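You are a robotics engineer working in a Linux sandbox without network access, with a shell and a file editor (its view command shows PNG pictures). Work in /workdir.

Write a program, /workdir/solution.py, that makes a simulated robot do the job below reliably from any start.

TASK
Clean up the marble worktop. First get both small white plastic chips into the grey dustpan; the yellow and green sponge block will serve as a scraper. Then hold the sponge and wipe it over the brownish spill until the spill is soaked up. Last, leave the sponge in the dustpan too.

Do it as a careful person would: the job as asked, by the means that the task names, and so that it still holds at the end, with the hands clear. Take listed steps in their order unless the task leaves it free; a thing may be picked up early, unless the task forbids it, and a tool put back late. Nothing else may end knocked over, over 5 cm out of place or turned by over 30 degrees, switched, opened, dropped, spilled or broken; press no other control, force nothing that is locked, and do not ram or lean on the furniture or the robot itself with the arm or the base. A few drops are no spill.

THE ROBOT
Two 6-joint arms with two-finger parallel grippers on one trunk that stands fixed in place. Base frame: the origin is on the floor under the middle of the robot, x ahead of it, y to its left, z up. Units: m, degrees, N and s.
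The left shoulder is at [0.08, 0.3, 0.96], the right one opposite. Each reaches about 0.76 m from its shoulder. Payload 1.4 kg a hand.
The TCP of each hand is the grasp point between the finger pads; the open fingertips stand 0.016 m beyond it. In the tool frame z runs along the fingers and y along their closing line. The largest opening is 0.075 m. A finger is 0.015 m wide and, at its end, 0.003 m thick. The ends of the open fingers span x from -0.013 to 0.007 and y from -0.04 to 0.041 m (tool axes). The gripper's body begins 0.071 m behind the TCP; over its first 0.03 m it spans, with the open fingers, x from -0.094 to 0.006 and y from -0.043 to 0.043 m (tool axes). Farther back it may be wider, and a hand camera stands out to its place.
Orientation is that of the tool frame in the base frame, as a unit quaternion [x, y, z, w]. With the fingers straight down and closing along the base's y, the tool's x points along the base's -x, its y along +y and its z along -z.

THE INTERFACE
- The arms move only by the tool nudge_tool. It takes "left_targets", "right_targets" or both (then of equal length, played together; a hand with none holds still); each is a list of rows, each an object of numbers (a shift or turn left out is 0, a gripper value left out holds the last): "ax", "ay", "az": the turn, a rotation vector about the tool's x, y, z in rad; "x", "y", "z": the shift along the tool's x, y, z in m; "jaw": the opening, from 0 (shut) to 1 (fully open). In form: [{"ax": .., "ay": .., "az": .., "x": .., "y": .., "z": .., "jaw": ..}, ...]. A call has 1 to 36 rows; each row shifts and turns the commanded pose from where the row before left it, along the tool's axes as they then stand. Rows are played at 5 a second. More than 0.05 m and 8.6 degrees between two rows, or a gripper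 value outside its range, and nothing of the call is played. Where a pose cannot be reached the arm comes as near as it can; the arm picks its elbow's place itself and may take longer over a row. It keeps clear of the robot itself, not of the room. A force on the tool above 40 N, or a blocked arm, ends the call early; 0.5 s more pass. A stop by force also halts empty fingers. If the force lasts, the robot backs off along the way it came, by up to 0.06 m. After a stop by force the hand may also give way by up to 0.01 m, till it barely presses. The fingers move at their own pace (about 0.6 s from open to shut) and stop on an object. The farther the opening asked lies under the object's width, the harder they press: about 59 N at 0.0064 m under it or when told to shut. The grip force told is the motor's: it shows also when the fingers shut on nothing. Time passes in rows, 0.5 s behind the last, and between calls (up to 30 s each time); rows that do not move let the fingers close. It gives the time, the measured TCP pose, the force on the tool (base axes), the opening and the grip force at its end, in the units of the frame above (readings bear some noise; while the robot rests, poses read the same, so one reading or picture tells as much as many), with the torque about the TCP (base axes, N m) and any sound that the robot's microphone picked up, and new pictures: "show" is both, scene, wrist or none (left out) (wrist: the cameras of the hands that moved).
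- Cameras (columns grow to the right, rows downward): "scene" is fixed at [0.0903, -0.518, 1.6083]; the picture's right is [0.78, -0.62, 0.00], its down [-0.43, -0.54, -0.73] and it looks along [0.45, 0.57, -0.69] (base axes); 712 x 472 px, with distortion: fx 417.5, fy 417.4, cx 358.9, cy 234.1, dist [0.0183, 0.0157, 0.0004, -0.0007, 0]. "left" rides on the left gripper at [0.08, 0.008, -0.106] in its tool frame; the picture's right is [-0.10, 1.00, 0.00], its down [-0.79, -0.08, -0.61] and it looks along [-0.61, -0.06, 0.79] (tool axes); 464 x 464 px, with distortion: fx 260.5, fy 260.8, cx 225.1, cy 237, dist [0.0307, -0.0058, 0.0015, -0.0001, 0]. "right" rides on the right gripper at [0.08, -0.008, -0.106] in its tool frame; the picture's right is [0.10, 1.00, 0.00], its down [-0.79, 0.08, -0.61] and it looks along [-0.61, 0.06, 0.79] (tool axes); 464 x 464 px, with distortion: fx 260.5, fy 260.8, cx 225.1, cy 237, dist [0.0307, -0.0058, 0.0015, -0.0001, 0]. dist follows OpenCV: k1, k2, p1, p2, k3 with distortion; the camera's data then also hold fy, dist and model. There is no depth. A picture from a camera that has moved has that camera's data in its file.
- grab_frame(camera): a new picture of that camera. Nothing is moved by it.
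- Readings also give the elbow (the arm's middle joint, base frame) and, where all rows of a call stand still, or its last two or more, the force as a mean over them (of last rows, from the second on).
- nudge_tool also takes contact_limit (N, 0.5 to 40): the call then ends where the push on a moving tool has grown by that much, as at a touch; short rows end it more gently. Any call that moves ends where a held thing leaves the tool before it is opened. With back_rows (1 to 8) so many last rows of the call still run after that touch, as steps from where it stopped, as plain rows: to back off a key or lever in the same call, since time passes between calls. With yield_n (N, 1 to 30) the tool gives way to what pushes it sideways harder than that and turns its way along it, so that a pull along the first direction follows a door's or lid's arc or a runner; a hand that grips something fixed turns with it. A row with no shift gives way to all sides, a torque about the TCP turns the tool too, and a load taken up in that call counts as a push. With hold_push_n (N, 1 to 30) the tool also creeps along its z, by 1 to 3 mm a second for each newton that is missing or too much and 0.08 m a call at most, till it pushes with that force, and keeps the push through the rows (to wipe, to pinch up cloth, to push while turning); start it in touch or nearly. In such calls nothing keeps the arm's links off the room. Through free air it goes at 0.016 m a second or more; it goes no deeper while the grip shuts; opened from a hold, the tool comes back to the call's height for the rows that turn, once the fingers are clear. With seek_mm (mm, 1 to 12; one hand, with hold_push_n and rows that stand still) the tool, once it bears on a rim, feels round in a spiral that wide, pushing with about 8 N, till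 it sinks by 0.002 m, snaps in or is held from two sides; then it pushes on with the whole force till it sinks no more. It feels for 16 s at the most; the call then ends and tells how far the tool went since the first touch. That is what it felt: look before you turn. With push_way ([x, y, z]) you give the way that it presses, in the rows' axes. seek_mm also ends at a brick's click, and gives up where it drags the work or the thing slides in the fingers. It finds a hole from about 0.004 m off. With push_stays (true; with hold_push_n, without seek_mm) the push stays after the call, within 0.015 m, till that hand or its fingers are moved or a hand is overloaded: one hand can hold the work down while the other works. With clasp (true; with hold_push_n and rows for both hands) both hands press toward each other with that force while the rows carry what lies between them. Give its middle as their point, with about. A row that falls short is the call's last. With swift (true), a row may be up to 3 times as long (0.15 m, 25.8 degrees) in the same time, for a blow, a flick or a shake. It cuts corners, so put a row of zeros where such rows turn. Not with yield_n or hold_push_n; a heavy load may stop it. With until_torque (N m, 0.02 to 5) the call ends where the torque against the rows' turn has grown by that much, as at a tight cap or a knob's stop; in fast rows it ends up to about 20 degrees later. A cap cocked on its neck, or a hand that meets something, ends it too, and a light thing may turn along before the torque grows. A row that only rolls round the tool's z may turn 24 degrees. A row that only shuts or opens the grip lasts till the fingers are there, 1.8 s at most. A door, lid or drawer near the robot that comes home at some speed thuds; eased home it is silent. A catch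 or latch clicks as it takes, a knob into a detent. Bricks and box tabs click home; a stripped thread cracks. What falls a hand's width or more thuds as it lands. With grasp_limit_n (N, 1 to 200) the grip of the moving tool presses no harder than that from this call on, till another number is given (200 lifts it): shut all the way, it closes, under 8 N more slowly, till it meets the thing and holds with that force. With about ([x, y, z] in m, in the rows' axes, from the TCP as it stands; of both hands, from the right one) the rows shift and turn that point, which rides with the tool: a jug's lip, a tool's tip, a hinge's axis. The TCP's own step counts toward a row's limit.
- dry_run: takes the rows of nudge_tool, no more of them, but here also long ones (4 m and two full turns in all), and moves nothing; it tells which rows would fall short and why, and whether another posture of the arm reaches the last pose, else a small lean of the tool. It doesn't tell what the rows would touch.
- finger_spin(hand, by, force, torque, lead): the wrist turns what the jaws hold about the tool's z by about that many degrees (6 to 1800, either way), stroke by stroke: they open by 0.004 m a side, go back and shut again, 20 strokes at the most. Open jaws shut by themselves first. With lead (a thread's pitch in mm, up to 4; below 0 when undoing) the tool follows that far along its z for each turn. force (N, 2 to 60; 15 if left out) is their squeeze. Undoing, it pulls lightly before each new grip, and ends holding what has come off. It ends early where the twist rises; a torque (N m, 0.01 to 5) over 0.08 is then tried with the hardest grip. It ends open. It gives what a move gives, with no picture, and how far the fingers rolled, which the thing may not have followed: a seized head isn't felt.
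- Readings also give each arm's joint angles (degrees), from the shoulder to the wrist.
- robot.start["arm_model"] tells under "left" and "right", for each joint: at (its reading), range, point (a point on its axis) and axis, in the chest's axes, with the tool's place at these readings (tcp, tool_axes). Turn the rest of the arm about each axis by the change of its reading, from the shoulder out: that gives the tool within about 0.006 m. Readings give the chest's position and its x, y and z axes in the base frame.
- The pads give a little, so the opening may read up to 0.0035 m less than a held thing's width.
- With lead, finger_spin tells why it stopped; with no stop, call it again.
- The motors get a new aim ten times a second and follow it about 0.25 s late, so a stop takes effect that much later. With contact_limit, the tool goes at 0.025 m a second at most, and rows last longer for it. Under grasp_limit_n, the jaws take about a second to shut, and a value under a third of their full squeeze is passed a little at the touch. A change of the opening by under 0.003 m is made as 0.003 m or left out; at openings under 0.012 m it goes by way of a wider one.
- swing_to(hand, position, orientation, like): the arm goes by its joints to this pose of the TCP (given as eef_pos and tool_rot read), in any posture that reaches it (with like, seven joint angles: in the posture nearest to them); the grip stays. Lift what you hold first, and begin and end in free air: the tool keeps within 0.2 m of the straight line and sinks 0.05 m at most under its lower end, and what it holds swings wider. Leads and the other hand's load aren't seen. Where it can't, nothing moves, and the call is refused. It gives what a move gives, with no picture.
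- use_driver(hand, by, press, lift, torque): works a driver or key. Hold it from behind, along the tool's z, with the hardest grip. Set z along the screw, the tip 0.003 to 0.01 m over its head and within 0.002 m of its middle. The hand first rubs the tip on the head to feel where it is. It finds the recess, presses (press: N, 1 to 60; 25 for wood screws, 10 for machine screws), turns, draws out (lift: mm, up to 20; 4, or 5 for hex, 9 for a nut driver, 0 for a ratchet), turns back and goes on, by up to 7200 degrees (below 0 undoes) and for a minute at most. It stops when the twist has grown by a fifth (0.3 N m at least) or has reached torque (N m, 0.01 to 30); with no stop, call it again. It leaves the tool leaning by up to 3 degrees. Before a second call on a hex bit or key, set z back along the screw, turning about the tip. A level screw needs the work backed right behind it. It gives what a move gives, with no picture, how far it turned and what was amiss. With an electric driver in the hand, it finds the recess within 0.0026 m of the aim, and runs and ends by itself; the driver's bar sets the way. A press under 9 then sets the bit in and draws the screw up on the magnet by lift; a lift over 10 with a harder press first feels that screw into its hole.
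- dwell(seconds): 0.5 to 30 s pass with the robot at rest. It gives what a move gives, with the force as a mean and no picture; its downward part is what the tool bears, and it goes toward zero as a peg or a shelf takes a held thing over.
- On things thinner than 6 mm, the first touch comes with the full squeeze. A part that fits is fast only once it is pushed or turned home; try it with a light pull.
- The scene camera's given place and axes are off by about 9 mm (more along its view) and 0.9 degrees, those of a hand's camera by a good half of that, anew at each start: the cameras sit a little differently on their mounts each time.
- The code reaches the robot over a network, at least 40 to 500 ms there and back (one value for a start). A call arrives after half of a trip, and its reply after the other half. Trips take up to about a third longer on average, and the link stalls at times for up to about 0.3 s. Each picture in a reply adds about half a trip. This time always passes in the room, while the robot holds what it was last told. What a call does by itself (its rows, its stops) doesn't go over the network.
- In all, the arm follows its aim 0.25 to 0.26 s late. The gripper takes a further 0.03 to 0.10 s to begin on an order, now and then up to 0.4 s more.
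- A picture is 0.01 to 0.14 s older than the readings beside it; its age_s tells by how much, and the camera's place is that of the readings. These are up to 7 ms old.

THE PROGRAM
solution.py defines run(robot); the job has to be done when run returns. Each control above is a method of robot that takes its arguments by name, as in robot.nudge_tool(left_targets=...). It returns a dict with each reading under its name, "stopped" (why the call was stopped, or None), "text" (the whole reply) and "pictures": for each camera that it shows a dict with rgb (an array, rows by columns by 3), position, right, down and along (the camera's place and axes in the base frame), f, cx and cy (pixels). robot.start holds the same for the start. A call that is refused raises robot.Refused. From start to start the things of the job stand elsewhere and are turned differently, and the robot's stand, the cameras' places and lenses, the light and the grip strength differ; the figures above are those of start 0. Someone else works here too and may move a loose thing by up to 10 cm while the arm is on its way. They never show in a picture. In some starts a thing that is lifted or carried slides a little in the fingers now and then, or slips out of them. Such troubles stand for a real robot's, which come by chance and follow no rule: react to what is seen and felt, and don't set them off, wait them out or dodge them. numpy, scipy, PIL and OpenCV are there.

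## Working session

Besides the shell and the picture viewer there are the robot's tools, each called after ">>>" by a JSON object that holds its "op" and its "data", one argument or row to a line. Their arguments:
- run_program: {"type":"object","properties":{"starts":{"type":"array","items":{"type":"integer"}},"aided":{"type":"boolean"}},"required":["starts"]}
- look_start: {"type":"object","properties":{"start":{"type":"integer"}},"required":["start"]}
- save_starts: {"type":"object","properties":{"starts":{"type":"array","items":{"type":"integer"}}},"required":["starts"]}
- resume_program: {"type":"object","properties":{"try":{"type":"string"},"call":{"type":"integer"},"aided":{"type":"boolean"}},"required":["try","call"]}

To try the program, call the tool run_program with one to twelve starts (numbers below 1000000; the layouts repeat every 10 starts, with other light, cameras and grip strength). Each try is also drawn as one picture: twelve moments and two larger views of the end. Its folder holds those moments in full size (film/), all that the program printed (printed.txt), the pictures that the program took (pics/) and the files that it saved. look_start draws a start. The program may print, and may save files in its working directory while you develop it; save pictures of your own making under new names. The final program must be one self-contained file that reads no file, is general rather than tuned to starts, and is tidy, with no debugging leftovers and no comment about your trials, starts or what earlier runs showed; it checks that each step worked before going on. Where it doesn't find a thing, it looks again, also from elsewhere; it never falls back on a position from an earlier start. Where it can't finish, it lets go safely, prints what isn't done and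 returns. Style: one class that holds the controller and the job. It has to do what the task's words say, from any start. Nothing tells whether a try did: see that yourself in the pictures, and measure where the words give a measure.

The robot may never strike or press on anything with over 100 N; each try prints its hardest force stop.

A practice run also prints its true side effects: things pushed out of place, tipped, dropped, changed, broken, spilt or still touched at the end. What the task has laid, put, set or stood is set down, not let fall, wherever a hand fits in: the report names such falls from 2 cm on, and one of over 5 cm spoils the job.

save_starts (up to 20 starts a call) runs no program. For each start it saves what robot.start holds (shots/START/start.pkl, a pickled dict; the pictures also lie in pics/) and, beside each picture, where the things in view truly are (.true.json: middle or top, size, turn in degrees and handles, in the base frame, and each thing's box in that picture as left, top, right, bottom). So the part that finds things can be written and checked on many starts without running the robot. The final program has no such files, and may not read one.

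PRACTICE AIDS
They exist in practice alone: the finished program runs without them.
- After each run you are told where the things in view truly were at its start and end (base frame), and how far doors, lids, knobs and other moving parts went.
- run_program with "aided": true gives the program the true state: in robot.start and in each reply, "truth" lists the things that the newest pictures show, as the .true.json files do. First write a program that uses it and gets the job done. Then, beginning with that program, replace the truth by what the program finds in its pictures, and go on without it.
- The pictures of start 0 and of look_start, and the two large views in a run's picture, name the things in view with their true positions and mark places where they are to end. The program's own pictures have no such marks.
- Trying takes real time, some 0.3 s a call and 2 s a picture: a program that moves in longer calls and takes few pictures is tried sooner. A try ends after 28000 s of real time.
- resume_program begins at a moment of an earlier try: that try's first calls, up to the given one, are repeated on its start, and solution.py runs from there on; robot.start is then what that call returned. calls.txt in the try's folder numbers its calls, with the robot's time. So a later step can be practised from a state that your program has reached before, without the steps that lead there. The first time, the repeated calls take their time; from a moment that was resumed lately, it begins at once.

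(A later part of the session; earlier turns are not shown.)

```bash
cd /workdir/dev; wc -l p_*.py debug.py; cat build.sh; cat p_head.py
```

```text
  172 p_head.py
  753 p_job.py
  186 p_move.py
  214 p_see.py
   68 debug.py
 1393 total
#!/bin/bash
# build.sh [debug|verbose]
cd /workdir/dev
python3 - "$1" <<'P'
import sys
parts=[open(f).read().strip('\n') for f in ('p_head.py','p_move.py','p_see.py','p_job.py')]
s=parts[0]+'\n\n\n'+'\n\n'.join(parts[1:])+'\n'
if sys.argv[1]: s+='VERBOSE=%s\n'%(sys.argv[1]=='verbose')+open('debug.py').read()
open('../solution.py','w').write(s); compile(s,'s','exec')
P
"""Clean the worktop: scrape both chips into the dustpan, wipe up the spill, stow the sponge.

The dustpan opens toward the worktop's edge, so the hands first turn it to face the chips.
The sponge goes to the right hand by way of the worktop, and that hand scrapes the chips in.
The dustpan is put back; then the left hand wipes up the spill and lays the sponge in the pan.

Lengths are in metres and angles in degrees, in the base frame. A tool attitude is an azimuth
(the compass direction that the fingers point to) and a tilt (forward from straight down).
"""
from itertools import product

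import cv2
import numpy as np
from numpy.linalg import norm
from scipy.optimize import least_squares
from scipy.spatial.transform import Rotation

TOP = 0.92                                   # height of the worktop
SPONGE = np.array([0.092, 0.063, 0.031])     # length, width, height
PAD = 0.008                                  # thickness of the sponge's green layer
CHIP = np.array([0.034, 0.016, 0.016])
PAN_HALF_DEPTH, PAN_HALF_WIDTH = 0.11, 0.122
PAN = 2 * np.array([PAN_HALF_DEPTH, PAN_HALF_WIDTH])
PAN_LIP, PAN_FLOOR, PAN_WALL, PAN_HANDLE = 0.041, 0.004, 0.046, 0.233
MAP_X, MAP_Y, CELL = (0.34, 0.90), (-0.60, 0.66), 0.002   # the top view's extent and cell size
UP = np.array([0.0, 0.0, 1.0])

HANDS = {"left": 1, "right": -1}             # with the sign of each one's side
JOINTS = [0, 1, 3, 4, 5, 6]                  # the readings of the six joints that move
JOINT_MARGINS = np.array([2, 2, 31, 7, 2, 2])  # kept from the joints' ends; most at the stretched elbow
ARM_RADIUS = 0.055
CAMERA = np.array([0.08, 0.0, -0.106])       # a hand camera and the open fingertips, in tool axes
FINGERTIPS = np.array([[0.004, -0.039, 0.0155], [0.004, 0.039, 0.0155]])

CLEAR = TOP + 0.105                          # a TCP this high passes over the dustpan
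GRIP_HEIGHT = 0.024                          # of the TCP above the sponge's foot
DROOP = 0.005                                # how much lower the sponge hangs once it is lifted
SPONGE_OPENING = 0.48                        # squeezed any narrower, the sponge rolls over between the fingers
SPONGE_SQUEEZE, SCRAPE_FORCE, WIPE_FORCE, HOLD_FORCE = 12, 2, 3, 12   # N
STROKE_SHAPES = list(product(range(40, 151, 10), (12, 24), (-45, 35),
                             (-0.07, -0.045, -0.02, 0.005, 0.03), (-0.01, 0.006, 0.022)))
STROKE_DEPTHS = (0.12, 0.105, 0.09)          # how far behind the dustpan's lip a chip is left
OBLIQUE = (-42, 50)                          # ways across the lip, from the dustpan's axis
LAST_STEPS = 3                               # a stroke's poses across the lip, and again beyond it
# Holds on the sponge, the best first: the hand's tilt, and how far the TCP lies behind the sponge's middle.
HOLDS = [(36, 0.012), (42, 0.012), (30, 0.012), (22, 0.012), (12, 0.012), (45, 0.012), (45, 0.026)]
FAR_HOLDS = [(42, 0.012), (45, 0.012), (45, 0.026), (45, 0.037)]   # with more tilt the camera would scrape
PAN_GRIPS = [(hand, grip) for grip in ((0.13, 36), (0.115, 38), (0.13, 43), (0.11, 44), (0.095, 45), (0.08, 45))
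             for hand in HANDS]              # depths from the lip and tilts, the best first
PAN_LIFT = 0.03                              # how high the dustpan is carried
PAN_ROOM = 0.222                             # how far from the edge the turned dustpan may reach


def heading(angle):
    """Level unit vector of a compass direction."""
    angle = np.radians(angle)
    return np.stack([np.cos(angle), np.sin(angle), 0 * angle], -1)


def bearing(vector):
    return np.degrees(np.arctan2(vector[..., 1], vector[..., 0]))


def nearest_turn(angle, to, period=180):
    """The equivalent of an angle that lies nearest to another."""
    return (angle - to + period / 2) % period - period / 2 + to


def attitude(azimuth, tilt):
    return Rotation.from_euler("ZY", [azimuth, -tilt], degrees=True).as_matrix() @ np.diag([-1.0, 1.0, -1.0])


def turn_between(start, end, axes=np.eye(3)):
    """The rotation vector from one attitude to another, in the first one's axes unless these are given."""
    return axes @ Rotation.from_matrix(start.T @ end).as_rotvec()


def placed(points, x, y, yaw):
    """Points of a thing's own frame in the base frame, for one pose or arrays of poses."""
    x, y, yaw = (np.asarray(v, float)[..., None] for v in (x, y, np.radians(yaw)))
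    a, b, h = np.asarray(points, float).T
    return np.stack(np.broadcast_arrays(x + a * np.cos(yaw) - b * np.sin(yaw),
                                        y + a * np.sin(yaw) + b * np.cos(yaw), TOP + h), -1)


def relative(points, x, y, yaw):
    """The reverse of placed, on the level: how far points lie ahead of a pose and to its left."""
    x, y, yaw = (np.asarray(v, float)[..., None] for v in (x, y, np.radians(yaw)))
    dx, dy = np.asarray(points)[..., 0] - x, np.asarray(points)[..., 1] - y
    return dx * np.cos(yaw) + dy * np.sin(yaw), dy * np.cos(yaw) - dx * np.sin(yaw)


def gaps(points, x, y, yaw, size=SPONGE):
    """Distances of points from the outline of a sponge, or another box, at this pose or these poses."""
    ahead, left = np.abs(relative(np.reshape(points, (-1, 3)), x, y, yaw))
    return np.hypot(np.maximum(ahead - size[0] / 2, 0), np.maximum(left - size[1] / 2, 0))


def holding(x, y, azimuth, hold, height):
    """The tool pose that holds the sponge's middle at x, y, with the TCP at a height over the worktop."""
    tilt, back = hold
    return placed([(-back, 0, height)], x, y, azimuth)[0], attitude(azimuth, tilt)


def rounded_box(length, width, low, high, radius=0.006):
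    """Outline points of an upright box with rounded corners."""
    ring = [np.sign(heading(q + 45)) * [length / 2 - radius, width / 2 - radius, 0] + radius * heading(q + a)
            for q in (0, 90, 180, 270) for a in (0, 30, 60, 90)]
    return np.vstack([np.array(ring) + h * UP for h in (low, high)])


def project(cam, points):
    rel = np.asarray(points, float) - cam["position"]
    depth = np.maximum(rel @ cam["along"], 1e-3)
    x, y = rel @ cam["right"] / depth, rel @ cam["down"] / depth
    k1, k2, p1, p2, k3 = cam["dist"]
    r2 = np.minimum(x * x + y * y, 3.0)
    gain = 1 + r2 * (k1 + r2 * (k2 + r2 * k3))
    u = x * gain + 2 * p1 * x * y + p2 * (r2 + 2 * x * x)
    v = y * gain + p1 * (r2 + 2 * y * y) + 2 * p2 * x * y
    return np.stack([cam["f"] * u + cam["cx"], cam["fy"] * v + cam["cy"]], -1)


def cast(cam, pixels, z):
    """Where the rays through these pixels meet a level plane."""
    matrix = np.array([[cam["f"], 0, cam["cx"]], [0, cam["fy"], cam["cy"]], [0, 0, 1]])
    flat = cv2.undistortPoints(np.asarray(pixels, float).reshape(-1, 1, 2), matrix, np.asarray(cam["dist"]))[:, 0]
    rays = flat[:, :1] * cam["right"] + flat[:, 1:] * cam["down"] + cam["along"]
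    return cam["position"] + rays * (z - cam["position"][2]) / np.minimum(rays[:, 2:], -1e-3)


def sample(image, pixels):
    """Image values at fractional pixels of any array shape; NaN outside the image."""
    pixels = np.asarray(pixels, np.float32)
    flat = pixels.reshape(-1, 2)
    rows = np.resize(flat, (len(flat) // 1024 + 1, 1024, 2))
    values = cv2.remap(image, rows, None, cv2.INTER_LINEAR, borderValue=(np.nan,) * 4)
    return values.reshape(-1, *image.shape[2:])[:len(flat)].reshape(pixels.shape[:-1] + image.shape[2:])


def moved_camera(cam, shift, turn, pivot):
    """The camera after a turn (rotation vector, rad) about a point, and a shift."""
    rot = Rotation.from_rotvec(turn).as_matrix()
    axes = {name: rot @ cam[name] for name in ("right", "down", "along")}
    return {**cam, **axes, "position": pivot + rot @ (cam["position"] - pivot) + shift}


def log_colours(cam):
    return np.log(cam["rgb"].astype(np.float32) + 8)


def fine_detail(rgb):
    """How much brighter than its surroundings each pixel is."""
    grey = cv2.GaussianBlur(cv2.cvtColor(np.ascontiguousarray(rgb), cv2.COLOR_RGB2GRAY), (0, 0), 0.8)
    return np.log((grey + 8.0) / (cv2.medianBlur(grey, 31) + 8.0))


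def blobs(mask, least):
    """Masks of the connected patches with at least so many pixels, the largest first."""
    count, labels, stats, _ = cv2.connectedComponentsWithStats(mask.astype(np.uint8))
    order = sorted(range(1, count), key=lambda i: -stats[i, cv2.CC_STAT_AREA])
    return [labels == i for i in order if stats[i, cv2.CC_STAT_AREA] >= least]


def morph(mask, operation, size):
    disc = cv2.getStructuringElement(cv2.MORPH_ELLIPSE, (size, size))
    return cv2.morphologyEx(mask.astype(np.uint8), operation, disc) > 0


def around(mask, speck, width):
    """The surroundings of a mask, without its specks."""
    return morph(morph(mask, cv2.MORPH_OPEN, speck), cv2.MORPH_DILATE, width)
```

```bash
cd /workdir/dev; cat p_move.py
```

```text
class WorktopCleaner:
    def __init__(self, robot):
        self.robot = robot
        self.state = dict(robot.start)
        self.mounts = {hand: np.zeros(3) for hand in HANDS}   # hand cameras' offsets, in tool axes
        self.leans = {hand: np.zeros(3) for hand in HANDS}    # hands' true attitudes less their readings
        self.sinks = {hand: 0.007 for hand in HANDS}          # how far the hands lie below their readings
        self.disparity = np.zeros(3)        # the right hand's measure of a place less the left one's
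        self.sightings = []                 # scene pixels of places that a hand has measured
        self.scene_error = np.zeros(6)      # shift and turn that put the scene camera right
        self.edge = None                    # x of the worktop's front edge
        self.pan = self.pan_home = None     # x, y and yaw
        self.pan_untouched = True
        self.chips, self.clutter, self.spill = [], [], None
        self.tried = []                     # where the chips lay that strokes were aimed at
        self.before = {}                    # scene pictures from before the dustpan and the chips were moved
        self.sponge = None                  # where it was last seen or left
        self.grip = None                    # how the sponge is held
        self.undone = {"chips": "scrape the chips into the dustpan and put it back",
                       "spill": "wipe up the spill", "sponge": "leave the sponge in the dustpan"}

    # ------------------------------------------------------------------ arms

    def pose(self, hand):
        position = self.state[f"{hand}_eef_pos"] - self.sinks[hand] * UP
        return position, Rotation.from_quat(self.state[f"{hand}_tool_rot"]).as_matrix()

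    def joints(self, hand):
        return np.radians(self.state[f"{hand}_joint angles"])[JOINTS]

    def chain(self, hand, joints):
        """The tool's pose at these joint angles, with each joint's axis and a point on it."""
        model = self.robot.start["arm_model"][hand]
        turn, shift = np.array(self.state["chest axes"], float).T, self.state["chest position"] - self.sinks[hand] * UP
        axes, points = [], []
        for i, angle in zip(JOINTS, joints):
            axis, point = np.array(model["axis"][i]), np.array(model["point"][i])
            axes.append(turn @ axis)
            points.append(turn @ point + shift)
            turn = turn @ cv2.Rodrigues(axis * (angle - np.radians(model["at"][i])))[0]
            shift = points[-1] - turn @ point
        return (turn @ model["tcp"] + shift, turn @ np.array(model["tool_axes"]).T), np.array(axes), np.array(points)

    def solve(self, hand, pose):
        """Joint angles for a pose, or None if it is not well within reach."""
        model = self.robot.start["arm_model"][hand]
        low, high = np.radians(np.array(model["range"])[JOINTS].T + [JOINT_MARGINS, -JOINT_MARGINS])
        joints = np.radians(model["at"])[JOINTS]
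        for _ in range(40):
            (position, rotation), axes, points = self.chain(hand, joints)
            miss = np.r_[pose[0] - position, 0.3 * turn_between(rotation, pose[1], rotation)]
            if norm(miss) < 5e-4:
                return joints
            jacobian = np.vstack([np.cross(axes, position - points).T, 0.3 * axes.T])
            step = jacobian.T @ np.linalg.solve(jacobian @ jacobian.T + 1e-4 * np.eye(6), miss)
            joints = np.clip(joints + step * min(1, 0.4 / np.abs(step).max()), low, high)
        return None

    def reaches(self, hand, poses):
        return all(self.solve(hand, pose) is not None for pose in poses)

    def first_in_reach(self, hand, poses):
        """The first of these poses that the hand reaches, or else the last."""
        return next((pose for pose in poses if self.reaches(hand, [pose])), poses[-1])

    def hidden(self, cam, places, postures=None, radius=ARM_RADIUS):
        """Which places the arms hide from a camera, as they stand or at the given joint angles."""
        balls = []
        for hand, joints in (postures or {hand: self.joints(hand) for hand in HANDS}).items():
            (position, rotation), _, points = self.chain(hand, joints)
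            spine = [*points[1:], position - 0.04 * rotation[:, 2], position + rotation @ CAMERA]
            balls += [np.linspace(a, b, 7) for a, b in zip(spine, spine[1:])]
        balls = np.vstack(balls) - cam["position"]
        rays = np.asarray(places) - cam["position"]
        along = (rays / norm(rays, axis=-1, keepdims=True)) @ balls.T
        return (((balls ** 2).sum(1) - along ** 2 < radius ** 2) & (along > 0.15)).any(-1)

    def play(self, hand, rows, **options):
        """Run rows; False if something stopped them."""
        for first in range(0, len(rows), 36):
            self.state.update(self.robot.nudge_tool(**{f"{hand}_targets": rows[first:first + 36]}, **options))
            if self.state["stopped"]:
                return False
        return True

    def jaws(self, hand, opening, squeeze=200):
        """Open or shut the fingers; gives the width that they come to."""
        self.play(hand, [{"jaw": opening}, {"x": 0.0}], grasp_limit_n=squeeze)
        return self.state[f"{hand}_width"]

    def squeezes_sponge(self, hand):
        return self.state[f"{hand}_grip_force"] > 1.5 and self.state[f"{hand}_width"] > 0.015

    def follow(self, hand, poses, step=0.03, **options):
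        """Move through poses in straight lines; True if the hand gets to the last.

        The rows start from the measured pose, so each call also makes up for the arm's sag and lag.
        If the soft sponge is reported lost while the fingers still squeeze it, the move goes on.
        """
        for _ in range(4):
            position, rotation = self.pose(hand)
            rows, places, goals = [], [], []
            for i, (goal, facing) in enumerate(poses):
                way, turn = goal - position, turn_between(rotation, facing)
                count = int(max(norm(way), 0.32 * norm(turn)) / step) + 1
                for _ in range(count):
                    row = np.r_[rotation.T @ way, turn] / count
                    rows.append(dict(zip(("x", "y", "z", "ax", "ay", "az"), row.tolist())))
                    position, rotation = position + way / count, rotation @ cv2.Rodrigues(turn / count)[0]
                    places.append(position)
                    goals.append(i)
            if self.play(hand, rows, **options):
                return norm(self.pose(hand)[0] - position) < 0.025
            if not ("left the tool" in self.state["stopped"] and self.squeezes_sponge(hand)):
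                break
            poses = poses[goals[np.argmin(norm(places - self.pose(hand)[0], axis=1))]:]
        return False

    @staticmethod
    def pressing(rotation, force):
        """The options that keep a tool pressed straight down, during a call and after it."""
        return {"hold_push_n": force, "push_way": (rotation.T @ -UP).tolist(), "push_stays": True}

    def press(self, hand, force, rows=10):
        self.play(hand, [{"x": 0.0}] * rows, **self.pressing(self.pose(hand)[1], force))

    def slide(self, hand, poses, force, step):
        """Move through poses on the level, pressed on what lies under the tool."""
        position, rotation = self.pose(hand)
        level = [(np.r_[goal[:2], position[2]], facing) for goal, facing in poses]
        return self.follow(hand, level, step, **self.pressing(rotation, force))

    def settle(self, hand, pose, tolerance, step=0.02, tries=4):
        """Move to a pose in free air, and correct until the hand reads it."""
        for _ in range(tries):
            if not self.follow(hand, [pose], step):
                return False
            if np.abs(self.pose(hand)[0] - pose[0]).max() < tolerance:
                break
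        return True

    def travel(self, hand, pose):
        """Swing to a pose by the joints, which keeps them in range, without sinking on the way."""
        start, end = self.joints(hand), self.solve(hand, pose)
        if end is None:
            return False
        floor = [-np.inf, -np.inf, min(self.pose(hand)[0][2], pose[0][2])]
        count = int(np.degrees(np.abs(end - start)).max() / 7) + 1
        way = [self.chain(hand, joints)[0] for joints in np.linspace(start, end, count + 1)[1:-1]]
        way = [(np.maximum(position, floor), rotation) for position, rotation in way]
        return self.follow(hand, way + [pose], 0.045)

    def above(self, hand, pose, height):
        """A pose at about this height over the given one, drawn back as far as the reach needs."""
        back = heading(bearing(self.chain(hand, self.joints(hand))[2][0] - pose[0]))
        for lower, inward in (*product((0, 0.015, 0.03), (0, 0.015, 0.03)), (0.03, 0.06)):
            lifted = np.r_[pose[0][:2], max(height - lower, pose[0][2])] + inward * back, pose[1]
            if self.reaches(hand, [lifted]):
                return lifted
        return pose

    def rise(self, hand, height):
        """Lift the hand to about a height, at first straight up; True if it gets there."""
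        position, rotation = self.pose(hand)
        first = position + np.clip(height - position[2], 0, 0.022) * UP, rotation
        top = self.above(hand, first, height)
        way = [first, top] if self.reaches(hand, [first]) else [top]
        for _ in range(4):
            if self.pose(hand)[0][2] > top[0][2] - 0.012:
                return True
            self.follow(hand, way, 0.022)
            way = [top]
        return self.pose(hand)[0][2] > min(top[0][2] - 0.012, TOP + 0.07)

    def go(self, hand, pose, height=CLEAR):
        """Rise to a height, cross over to a pose and come down to it; True if the hand gets there."""
        over = self.above(hand, pose, height)
        return (self.rise(hand, height) and self.travel(hand, over)
                and (norm(over[0] - pose[0]) < 0.002 or self.follow(hand, [pose])))

    def rest(self, hand):
        """Take an empty hand aside, out of the other's way and of the scene camera's view."""
        way = 65 * HANDS[hand]
        pose = np.array([0.06, 0.3 * HANDS[hand], CLEAR]) + 0.25 * heading(way), attitude(way, 20)
        if norm(self.pose(hand)[0] - pose[0]) > 0.03 and not any(self.go(hand, pose) for _ in range(3)):
            raise RuntimeError(f"the {hand} arm is blocked")
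```

```bash
cd /workdir/dev; cat p_see.py
```

```text
    # ------------------------------------------------------------------ reading pictures

    @staticmethod
    def top_view(cam, z=TOP):
        """The picture's log colours laid out on the worktop, and each cell's place."""
        grid = np.stack(np.meshgrid(np.arange(*MAP_X, CELL), np.arange(*MAP_Y, CELL), [z], indexing="ij"), -1)[:, :, 0]
        return sample(log_colours(cam), project(cam, grid)), grid

    def find_edge(self, cam):
        """The worktop's front edge, from its blue band: x as a polynomial of y."""
        view, grid = self.top_view(cam)
        view = cv2.GaussianBlur(view, (9, 1), 0)
        blue = np.nan_to_num(view[..., 2] - view[..., 0])
        step = np.zeros_like(blue)
        step[:-3] = np.clip(blue[:-3] - blue[3:], 0, 0.3) * (blue[:-3] > 0.12)
        ys = grid[0, :, 1]
        lines = [(slope, x) for slope in np.arange(-0.12, 0.121, 0.005) for x in np.arange(0.37, 0.62, CELL)]
        rows = np.rint((np.array(lines) @ np.stack([ys, np.ones_like(ys)]) - MAP_X[0]) / CELL).astype(int)
        scores = step[rows.clip(0, len(step) - 1), np.arange(len(ys))].mean(1)
        slope, x = lines[int(np.argmax(scores))]
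        return np.array([slope, x + 0.003]) if scores.max() > 0.03 else None

    def find_clutter(self, cam, edge):
        """Places at the back of the worktop that are too dark or too colourful for marble."""
        view, grid = (cells[::3, ::3] for cells in self.top_view(cam))
        shade = view.mean(2) - np.nanmedian(view)
        return grid[((np.ptp(view, axis=2) > 0.5) | (shade < -0.9)) & (np.abs(grid[..., 0] - edge - 0.27) < 0.07)
                    & (np.abs(grid[..., 1] + 0.25) < 0.27)]

    @staticmethod
    def fingertip_shift(wide, narrow, pose):
        """A hand camera's offset in tool axes, from pictures with wide and narrow jaws, or None."""
        position, rotation = pose
        darker = (log_colours(narrow) - log_colours(wide)).max(2) > 0.25
        rows, columns = np.indices(darker.shape)
        tips = position + FINGERTIPS @ rotation.T
        seen = []
        for tip, root in zip(project(wide, tips), project(wide, tips - 0.02 * rotation[:, 2])):
            finger = blobs(darker & (np.hypot(columns - tip[0], rows - tip[1]) < 36), 40)
            if not finger:
                return None
            pixels = np.argwhere(finger[0])[:, ::-1]
            seen.append(pixels[np.argsort(pixels @ (root - tip))[:5]].mean(0))
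        fit = least_squares(lambda shift: np.r_[(project(wide, tips - rotation @ shift) - seen).ravel(), shift / 0.003],
                            np.zeros(3), x_scale=0.005)
        return fit.x if np.abs(fit.fun[:4]).max() < 3.5 and norm(fit.x) < 0.02 else None

    @staticmethod
    def sponge_masks(cam):
        """For each patch that may be the sponge, the masks of its green layer and of all of it."""
        r, g, b = np.moveaxis(cv2.GaussianBlur(log_colours(cam), (0, 0), 0.7), -1, 0)
        tint = (r + g) / 2 - b
        deep = morph((g - r > 0.18) & (g - b > 0.08), cv2.MORPH_OPEN, 3)
        green = morph((g - r > 0.1) & (g - b > 0.0), cv2.MORPH_OPEN, 3)
        yellow = (tint > 0.3) & around((tint > 0.45) & (r - g < 0.2) & ~green, 2, 3)
        for pad in [pad for pad in blobs(morph(green, cv2.MORPH_CLOSE, 3), 20) if deep[pad].mean() > 0.2][:6]:
            yield pad, next(whole for whole in blobs(morph(pad | yellow, cv2.MORPH_CLOSE, 5), 20) if whole[pad].any())

    def find_sponge(self, cam, near, within, **hints):
        """The sponge's pose if it shows within a distance of a place, or None."""
        for masks in self.sponge_masks(cam):
            ray = cast(cam, np.argwhere(masks[1]).mean(0)[::-1], TOP + SPONGE[2] / 2)[0] - cam["position"]
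            by_size = cam["f"] * SPONGE[0] / np.sqrt(masks[1].sum())
            middle = cam["position"] + ray * min(1.0, by_size / norm(ray))
            if (np.abs(middle - near)[:2] < np.add(within, 0.03)).all() and abs(middle[2] - TOP) < 0.1:
                sponge = self.fit_sponge(cam, masks, middle, **hints)
                if sponge["misfit"] < 0.06 and (np.abs(sponge["at"] - near)[:2] < within).all():
                    return sponge
        return None

    @staticmethod
    def fit_sponge(cam, masks, middle, pivot=None, play=0.02, known_yaw=None):
        """The sponge's pose from its outlines.

        For a hand camera, pivot is the TCP: its true height is then fitted too, and its lean
        within about the play (rad).
        "standing" tells that it is on a long side, with its green face to the left of its yaw.
        """
        ways = heading(np.arange(0, 360, 15))[:, :2].T
        reach, clipped = [], []
        for mask in masks:
            pixels = np.argwhere(mask)[:, ::-1]
            outermost = pixels[np.argmax(pixels @ ways, 0)]
            reach.append((pixels @ ways).max(0))
            clipped.append(((outermost < 2) | (outermost > np.array(mask.shape[::-1]) - 3)).any(1))
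        flat = [rounded_box(*SPONGE[:2], low, SPONGE[2]) for low in (SPONGE[2] - PAD, 0.001)]
        standing = [box[:, [0, 2, 1]] + [0, -SPONGE[2] / 2, SPONGE[1] / 2] for box in flat]

        def misses(v, boxes):
            view = cam if pivot is None else moved_camera(cam, -v[3] * UP, [v[4], v[5], 0], pivot)
            out = []
            for box, seen, cut, weight in zip(boxes, reach, clipped, (1.0, 0.4)):
                miss = (project(view, placed(box, v[0], v[1], v[2] * 100)) @ ways).max(0) - seen
                out.append(weight * np.where(cut, np.minimum(miss, 0), miss))
            return np.concatenate(out + [v[3:] / [0.004, play, play]])

        span, away = np.sqrt(masks[1].sum()) + 30, heading(bearing(middle - cam["position"]))
        guesses = [(flat, [known_yaw], 0.02)] if known_yaw is not None else []
        fits = []
        for boxes, yaws, enough in (*guesses, (flat, range(0, 180, 30), 0.008), (standing, range(0, 360, 60), 0)):
            for yaw in yaws:
                start = min(([*(middle + beyond * away)[:2], yaw / 100, 0, 0, 0] for beyond in (0, 0.015, 0.03, 0.045)),
                            key=lambda v: np.abs(misses(np.array(v), boxes)).sum())
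                fit = least_squares(misses, start, args=(boxes,), loss="soft_l1",
                                    x_scale=[0.01, 0.01, 0.1, 0.01, 0.05, 0.05], max_nfev=30)
                errors = np.abs(fit.fun) / span * (1.0 if boxes is flat else 1.5)
                fits.append({"at": np.array([*fit.x[:2], TOP + fit.x[3]]), "yaw": fit.x[2] * 100, "lean": fit.x[4:],
                             "standing": boxes is standing, "whole": not np.any(clipped[0]),
                             "misfit": errors[:-3].mean(), "doubt": errors.mean()})
            best = min(fits, key=lambda each: each["doubt"])
            if best["doubt"] < enough:
                break
        return best

    @staticmethod
    def pan_edges():
        """Points along the dustpan's edges, the way across each, and which side is the brighter."""
        d, w = PAN_HALF_DEPTH, PAN_HALF_WIDTH
        lines = [((-d, 0.002 - w, 0), (-d, w - 0.002, 0), (-1, 0, 0), 1),
                 ((PAN_LIP - d, 0.01 - w, 0.002), (PAN_LIP - d, w - 0.01, 0.002), (1, 0, 0), 1),
                 ((d, -w, PAN_WALL), (d, w, PAN_WALL), (1, 0, 0), 0)]
        for side in (-1, 1):
            lines += [((-d, side * (w - 0.002), 0), (PAN_LIP - d, side * w, 0.01), (0, side, 0), 1),
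                      ((PAN_LIP - d, side * w, 0.01), (0.05, side * w, PAN_WALL), (0, side, 0), 0),
                      ((0.05, side * w, PAN_WALL), (d, side * w, PAN_WALL), (0, side, 0), 0)]
        return (np.vstack([np.linspace(a, b, 16) for a, b, _, _ in lines]),
                np.repeat([line[2] for line in lines], 16, 0), np.repeat([line[3] for line in lines], 16))

    def find_pan(self, cam, near, within):
        """The dustpan's middle and the way from its lip to its handle as (x, y, yaw), or None."""
        grey = log_colours(cam).mean(2)
        view, grid = self.top_view(cam)
        plain = np.where(view[..., 2] - view[..., 0] > 0.3, np.nan, view.mean(2))[::2, ::2].astype(np.float32)
        across = np.linspace(-0.09, 0.09, 7)
        strips = np.array([(g - PAN_HALF_DEPTH, s, 0) for g in (-0.008, 0.02, 0.055) for s in across])
        spots = grid[::3, ::3].reshape(-1, 3)
        spots = spots[(np.abs(spots[:, :2] - near[:2]) < within).all(1)]
        guesses = []
        for yaw in near[2] + np.arange(-45, 46, 5):
            cells = (placed(strips, spots[:, 0], spots[:, 1], yaw)[..., 1::-1] - [MAP_Y[0], MAP_X[0]]) / (2 * CELL)
            before, lip, floor = np.moveaxis(sample(plain, cells).reshape(-1, 3, len(across)), 1, 0)
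            scores = np.nan_to_num(np.clip(before - lip, -0.3, 0.4) + np.clip(floor - lip, -0.3, 0.4)
                                   - np.abs(lip - np.sort(lip, 1)[:, 2:3]).clip(0, 0.4)).mean(1)
            guesses += [(scores[i], *spots[i, :2], yaw) for i in np.argsort(-scores)[:3]]
        points, ways, signed = self.pan_edges()

        def match(poses):
            inner, outer = (sample(grey, project(cam, placed(points + k * ways, *poses.T))) for k in (-0.002, 0.002))
            step = np.nan_to_num(outer - inner)
            return np.tanh(np.where(signed, step, np.abs(step)) / 0.25).mean(1)

        def climb(pose):
            nearby = np.stack(np.meshgrid(*[np.arange(-2, 3)] * 3), -1).reshape(-1, 3)
            slides = pose + np.outer(np.arange(-0.04, 0.041, 0.002), heading(pose[2] + 90))
            pose = slides[np.argmax(match(slides))]
            for size in (0.002, 0.002, 0.001, 0.0005):
                poses = pose + nearby * [size, size, size * 500]
                pose = poses[np.argmax(match(poses))]
            return pose

        poses = np.array([climb(near)] + [climb(np.array(guess[1:])) for guess in sorted(guesses, reverse=True)[:10]])
        scores = match(poses)
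        return poses[np.argmax(scores)] if scores.max() > 0.35 else None

    @staticmethod
    def chip_spots(cam, low, high):
        """Places between two corners that look like a chip, as (score, place), the best first."""
        grey = log_colours(cam).min(2)
        axes = [np.arange(a - 0.025, b + 0.025, 0.001) for a, b in zip(low, high)]
        grid = np.stack(np.meshgrid(*axes, [TOP], indexing="ij"), -1)[:, :, 0]
        tops, feet = (sample(grey, project(cam, grid + h * UP)) for h in (CHIP[2], 0))
        if not np.isfinite(feet).any():
            return []
        grid, level = grid[25:-25, 25:-25], np.nanmedian(feet)
        to_camera = cam["position"] - grid

        def at(view, offset):
            i, j = np.rint(offset[:2] * 1000).astype(int) + 25
            return view[i:i + grid.shape[0], j:j + grid.shape[1]]

        face = [(0, 0), (0, 4), (0, -4)] + [(a, b) for a in (-13.5, 13.5) for b in (-4, 4)]
        rim = [(a, b) for a in (-12, 0, 12) for b in (-12.5, 12.5)] + [(a, b) for a in (-22, 22) for b in (-5, 5)]
        model = np.pad(face + [(-8, 0), (8, 0)] + rim, ((0, 0), (0, 1))) / 1000
        scores = np.full(grid.shape[:2], -1.0, np.float32)
        for yaw in range(0, 180, 15):
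            offsets = placed(model, 0, 0, yaw) * [1, 1, 0]
            values = np.array([at(tops, offset) for offset in offsets[:9]])
            # A side that faces the camera hides the worktop next to it: look beside its foot.
            ring = np.sort([np.where(to_camera @ offset > 0, at(feet, offset), at(tops, offset))
                            for offset in offsets[9:]], 0)
            bright = values[:7].mean(0)
            outline, holes = np.minimum(bright - ring[-4:].mean(0), 0.3), np.clip(bright - values[7:].max(0), 0, 0.35)
            dark_ground, dimness = np.maximum(level - 0.35 - ring[6], 0), np.clip(level + 0.25 - bright, 0, 0.15)
            scores = np.fmax(scores, outline + 0.6 * holes - values[:7].std(0) - dark_ground - dimness)
        peaks = (scores > 0.05) & (scores == cv2.dilate(scores, np.ones((25, 25))))
        return sorted(zip(scores[peaks], grid[peaks]), key=lambda spot: -spot[0])

    @staticmethod
    def new_marks(cam, earlier):
        """The places of small bright or dark things that an earlier picture doesn't show."""
        now, then = fine_detail(cam["rgb"]), fine_detail(earlier)
        new = np.maximum(np.minimum(now, now - then), np.minimum(-now, then - now)) > 0.13
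        return [cast(cam, np.argwhere(mark).mean(0)[::-1], TOP + CHIP[2])[0] - CHIP[2] * UP
                for mark in blobs(morph(morph(new, cv2.MORPH_CLOSE, 5), cv2.MORPH_OPEN, 3), 25) if mark.sum() < 1000]

    def brownness(self, cam):
        """How much browner than the marble each cell of the top view is."""
        view, grid = self.top_view(cam)
        r, g, b = np.moveaxis(cv2.GaussianBlur(view, (0, 0), 0.8), -1, 0)
        tint = (r + g) / 2 - b
        strip = (np.abs(grid[..., 0] - 0.6) < 0.07) & np.isfinite(tint)
        tint = np.nan_to_num(tint - np.median(tint[strip]))
        return np.where((r - g > -0.04) & (r - g < 0.3), tint, 0), grid
```

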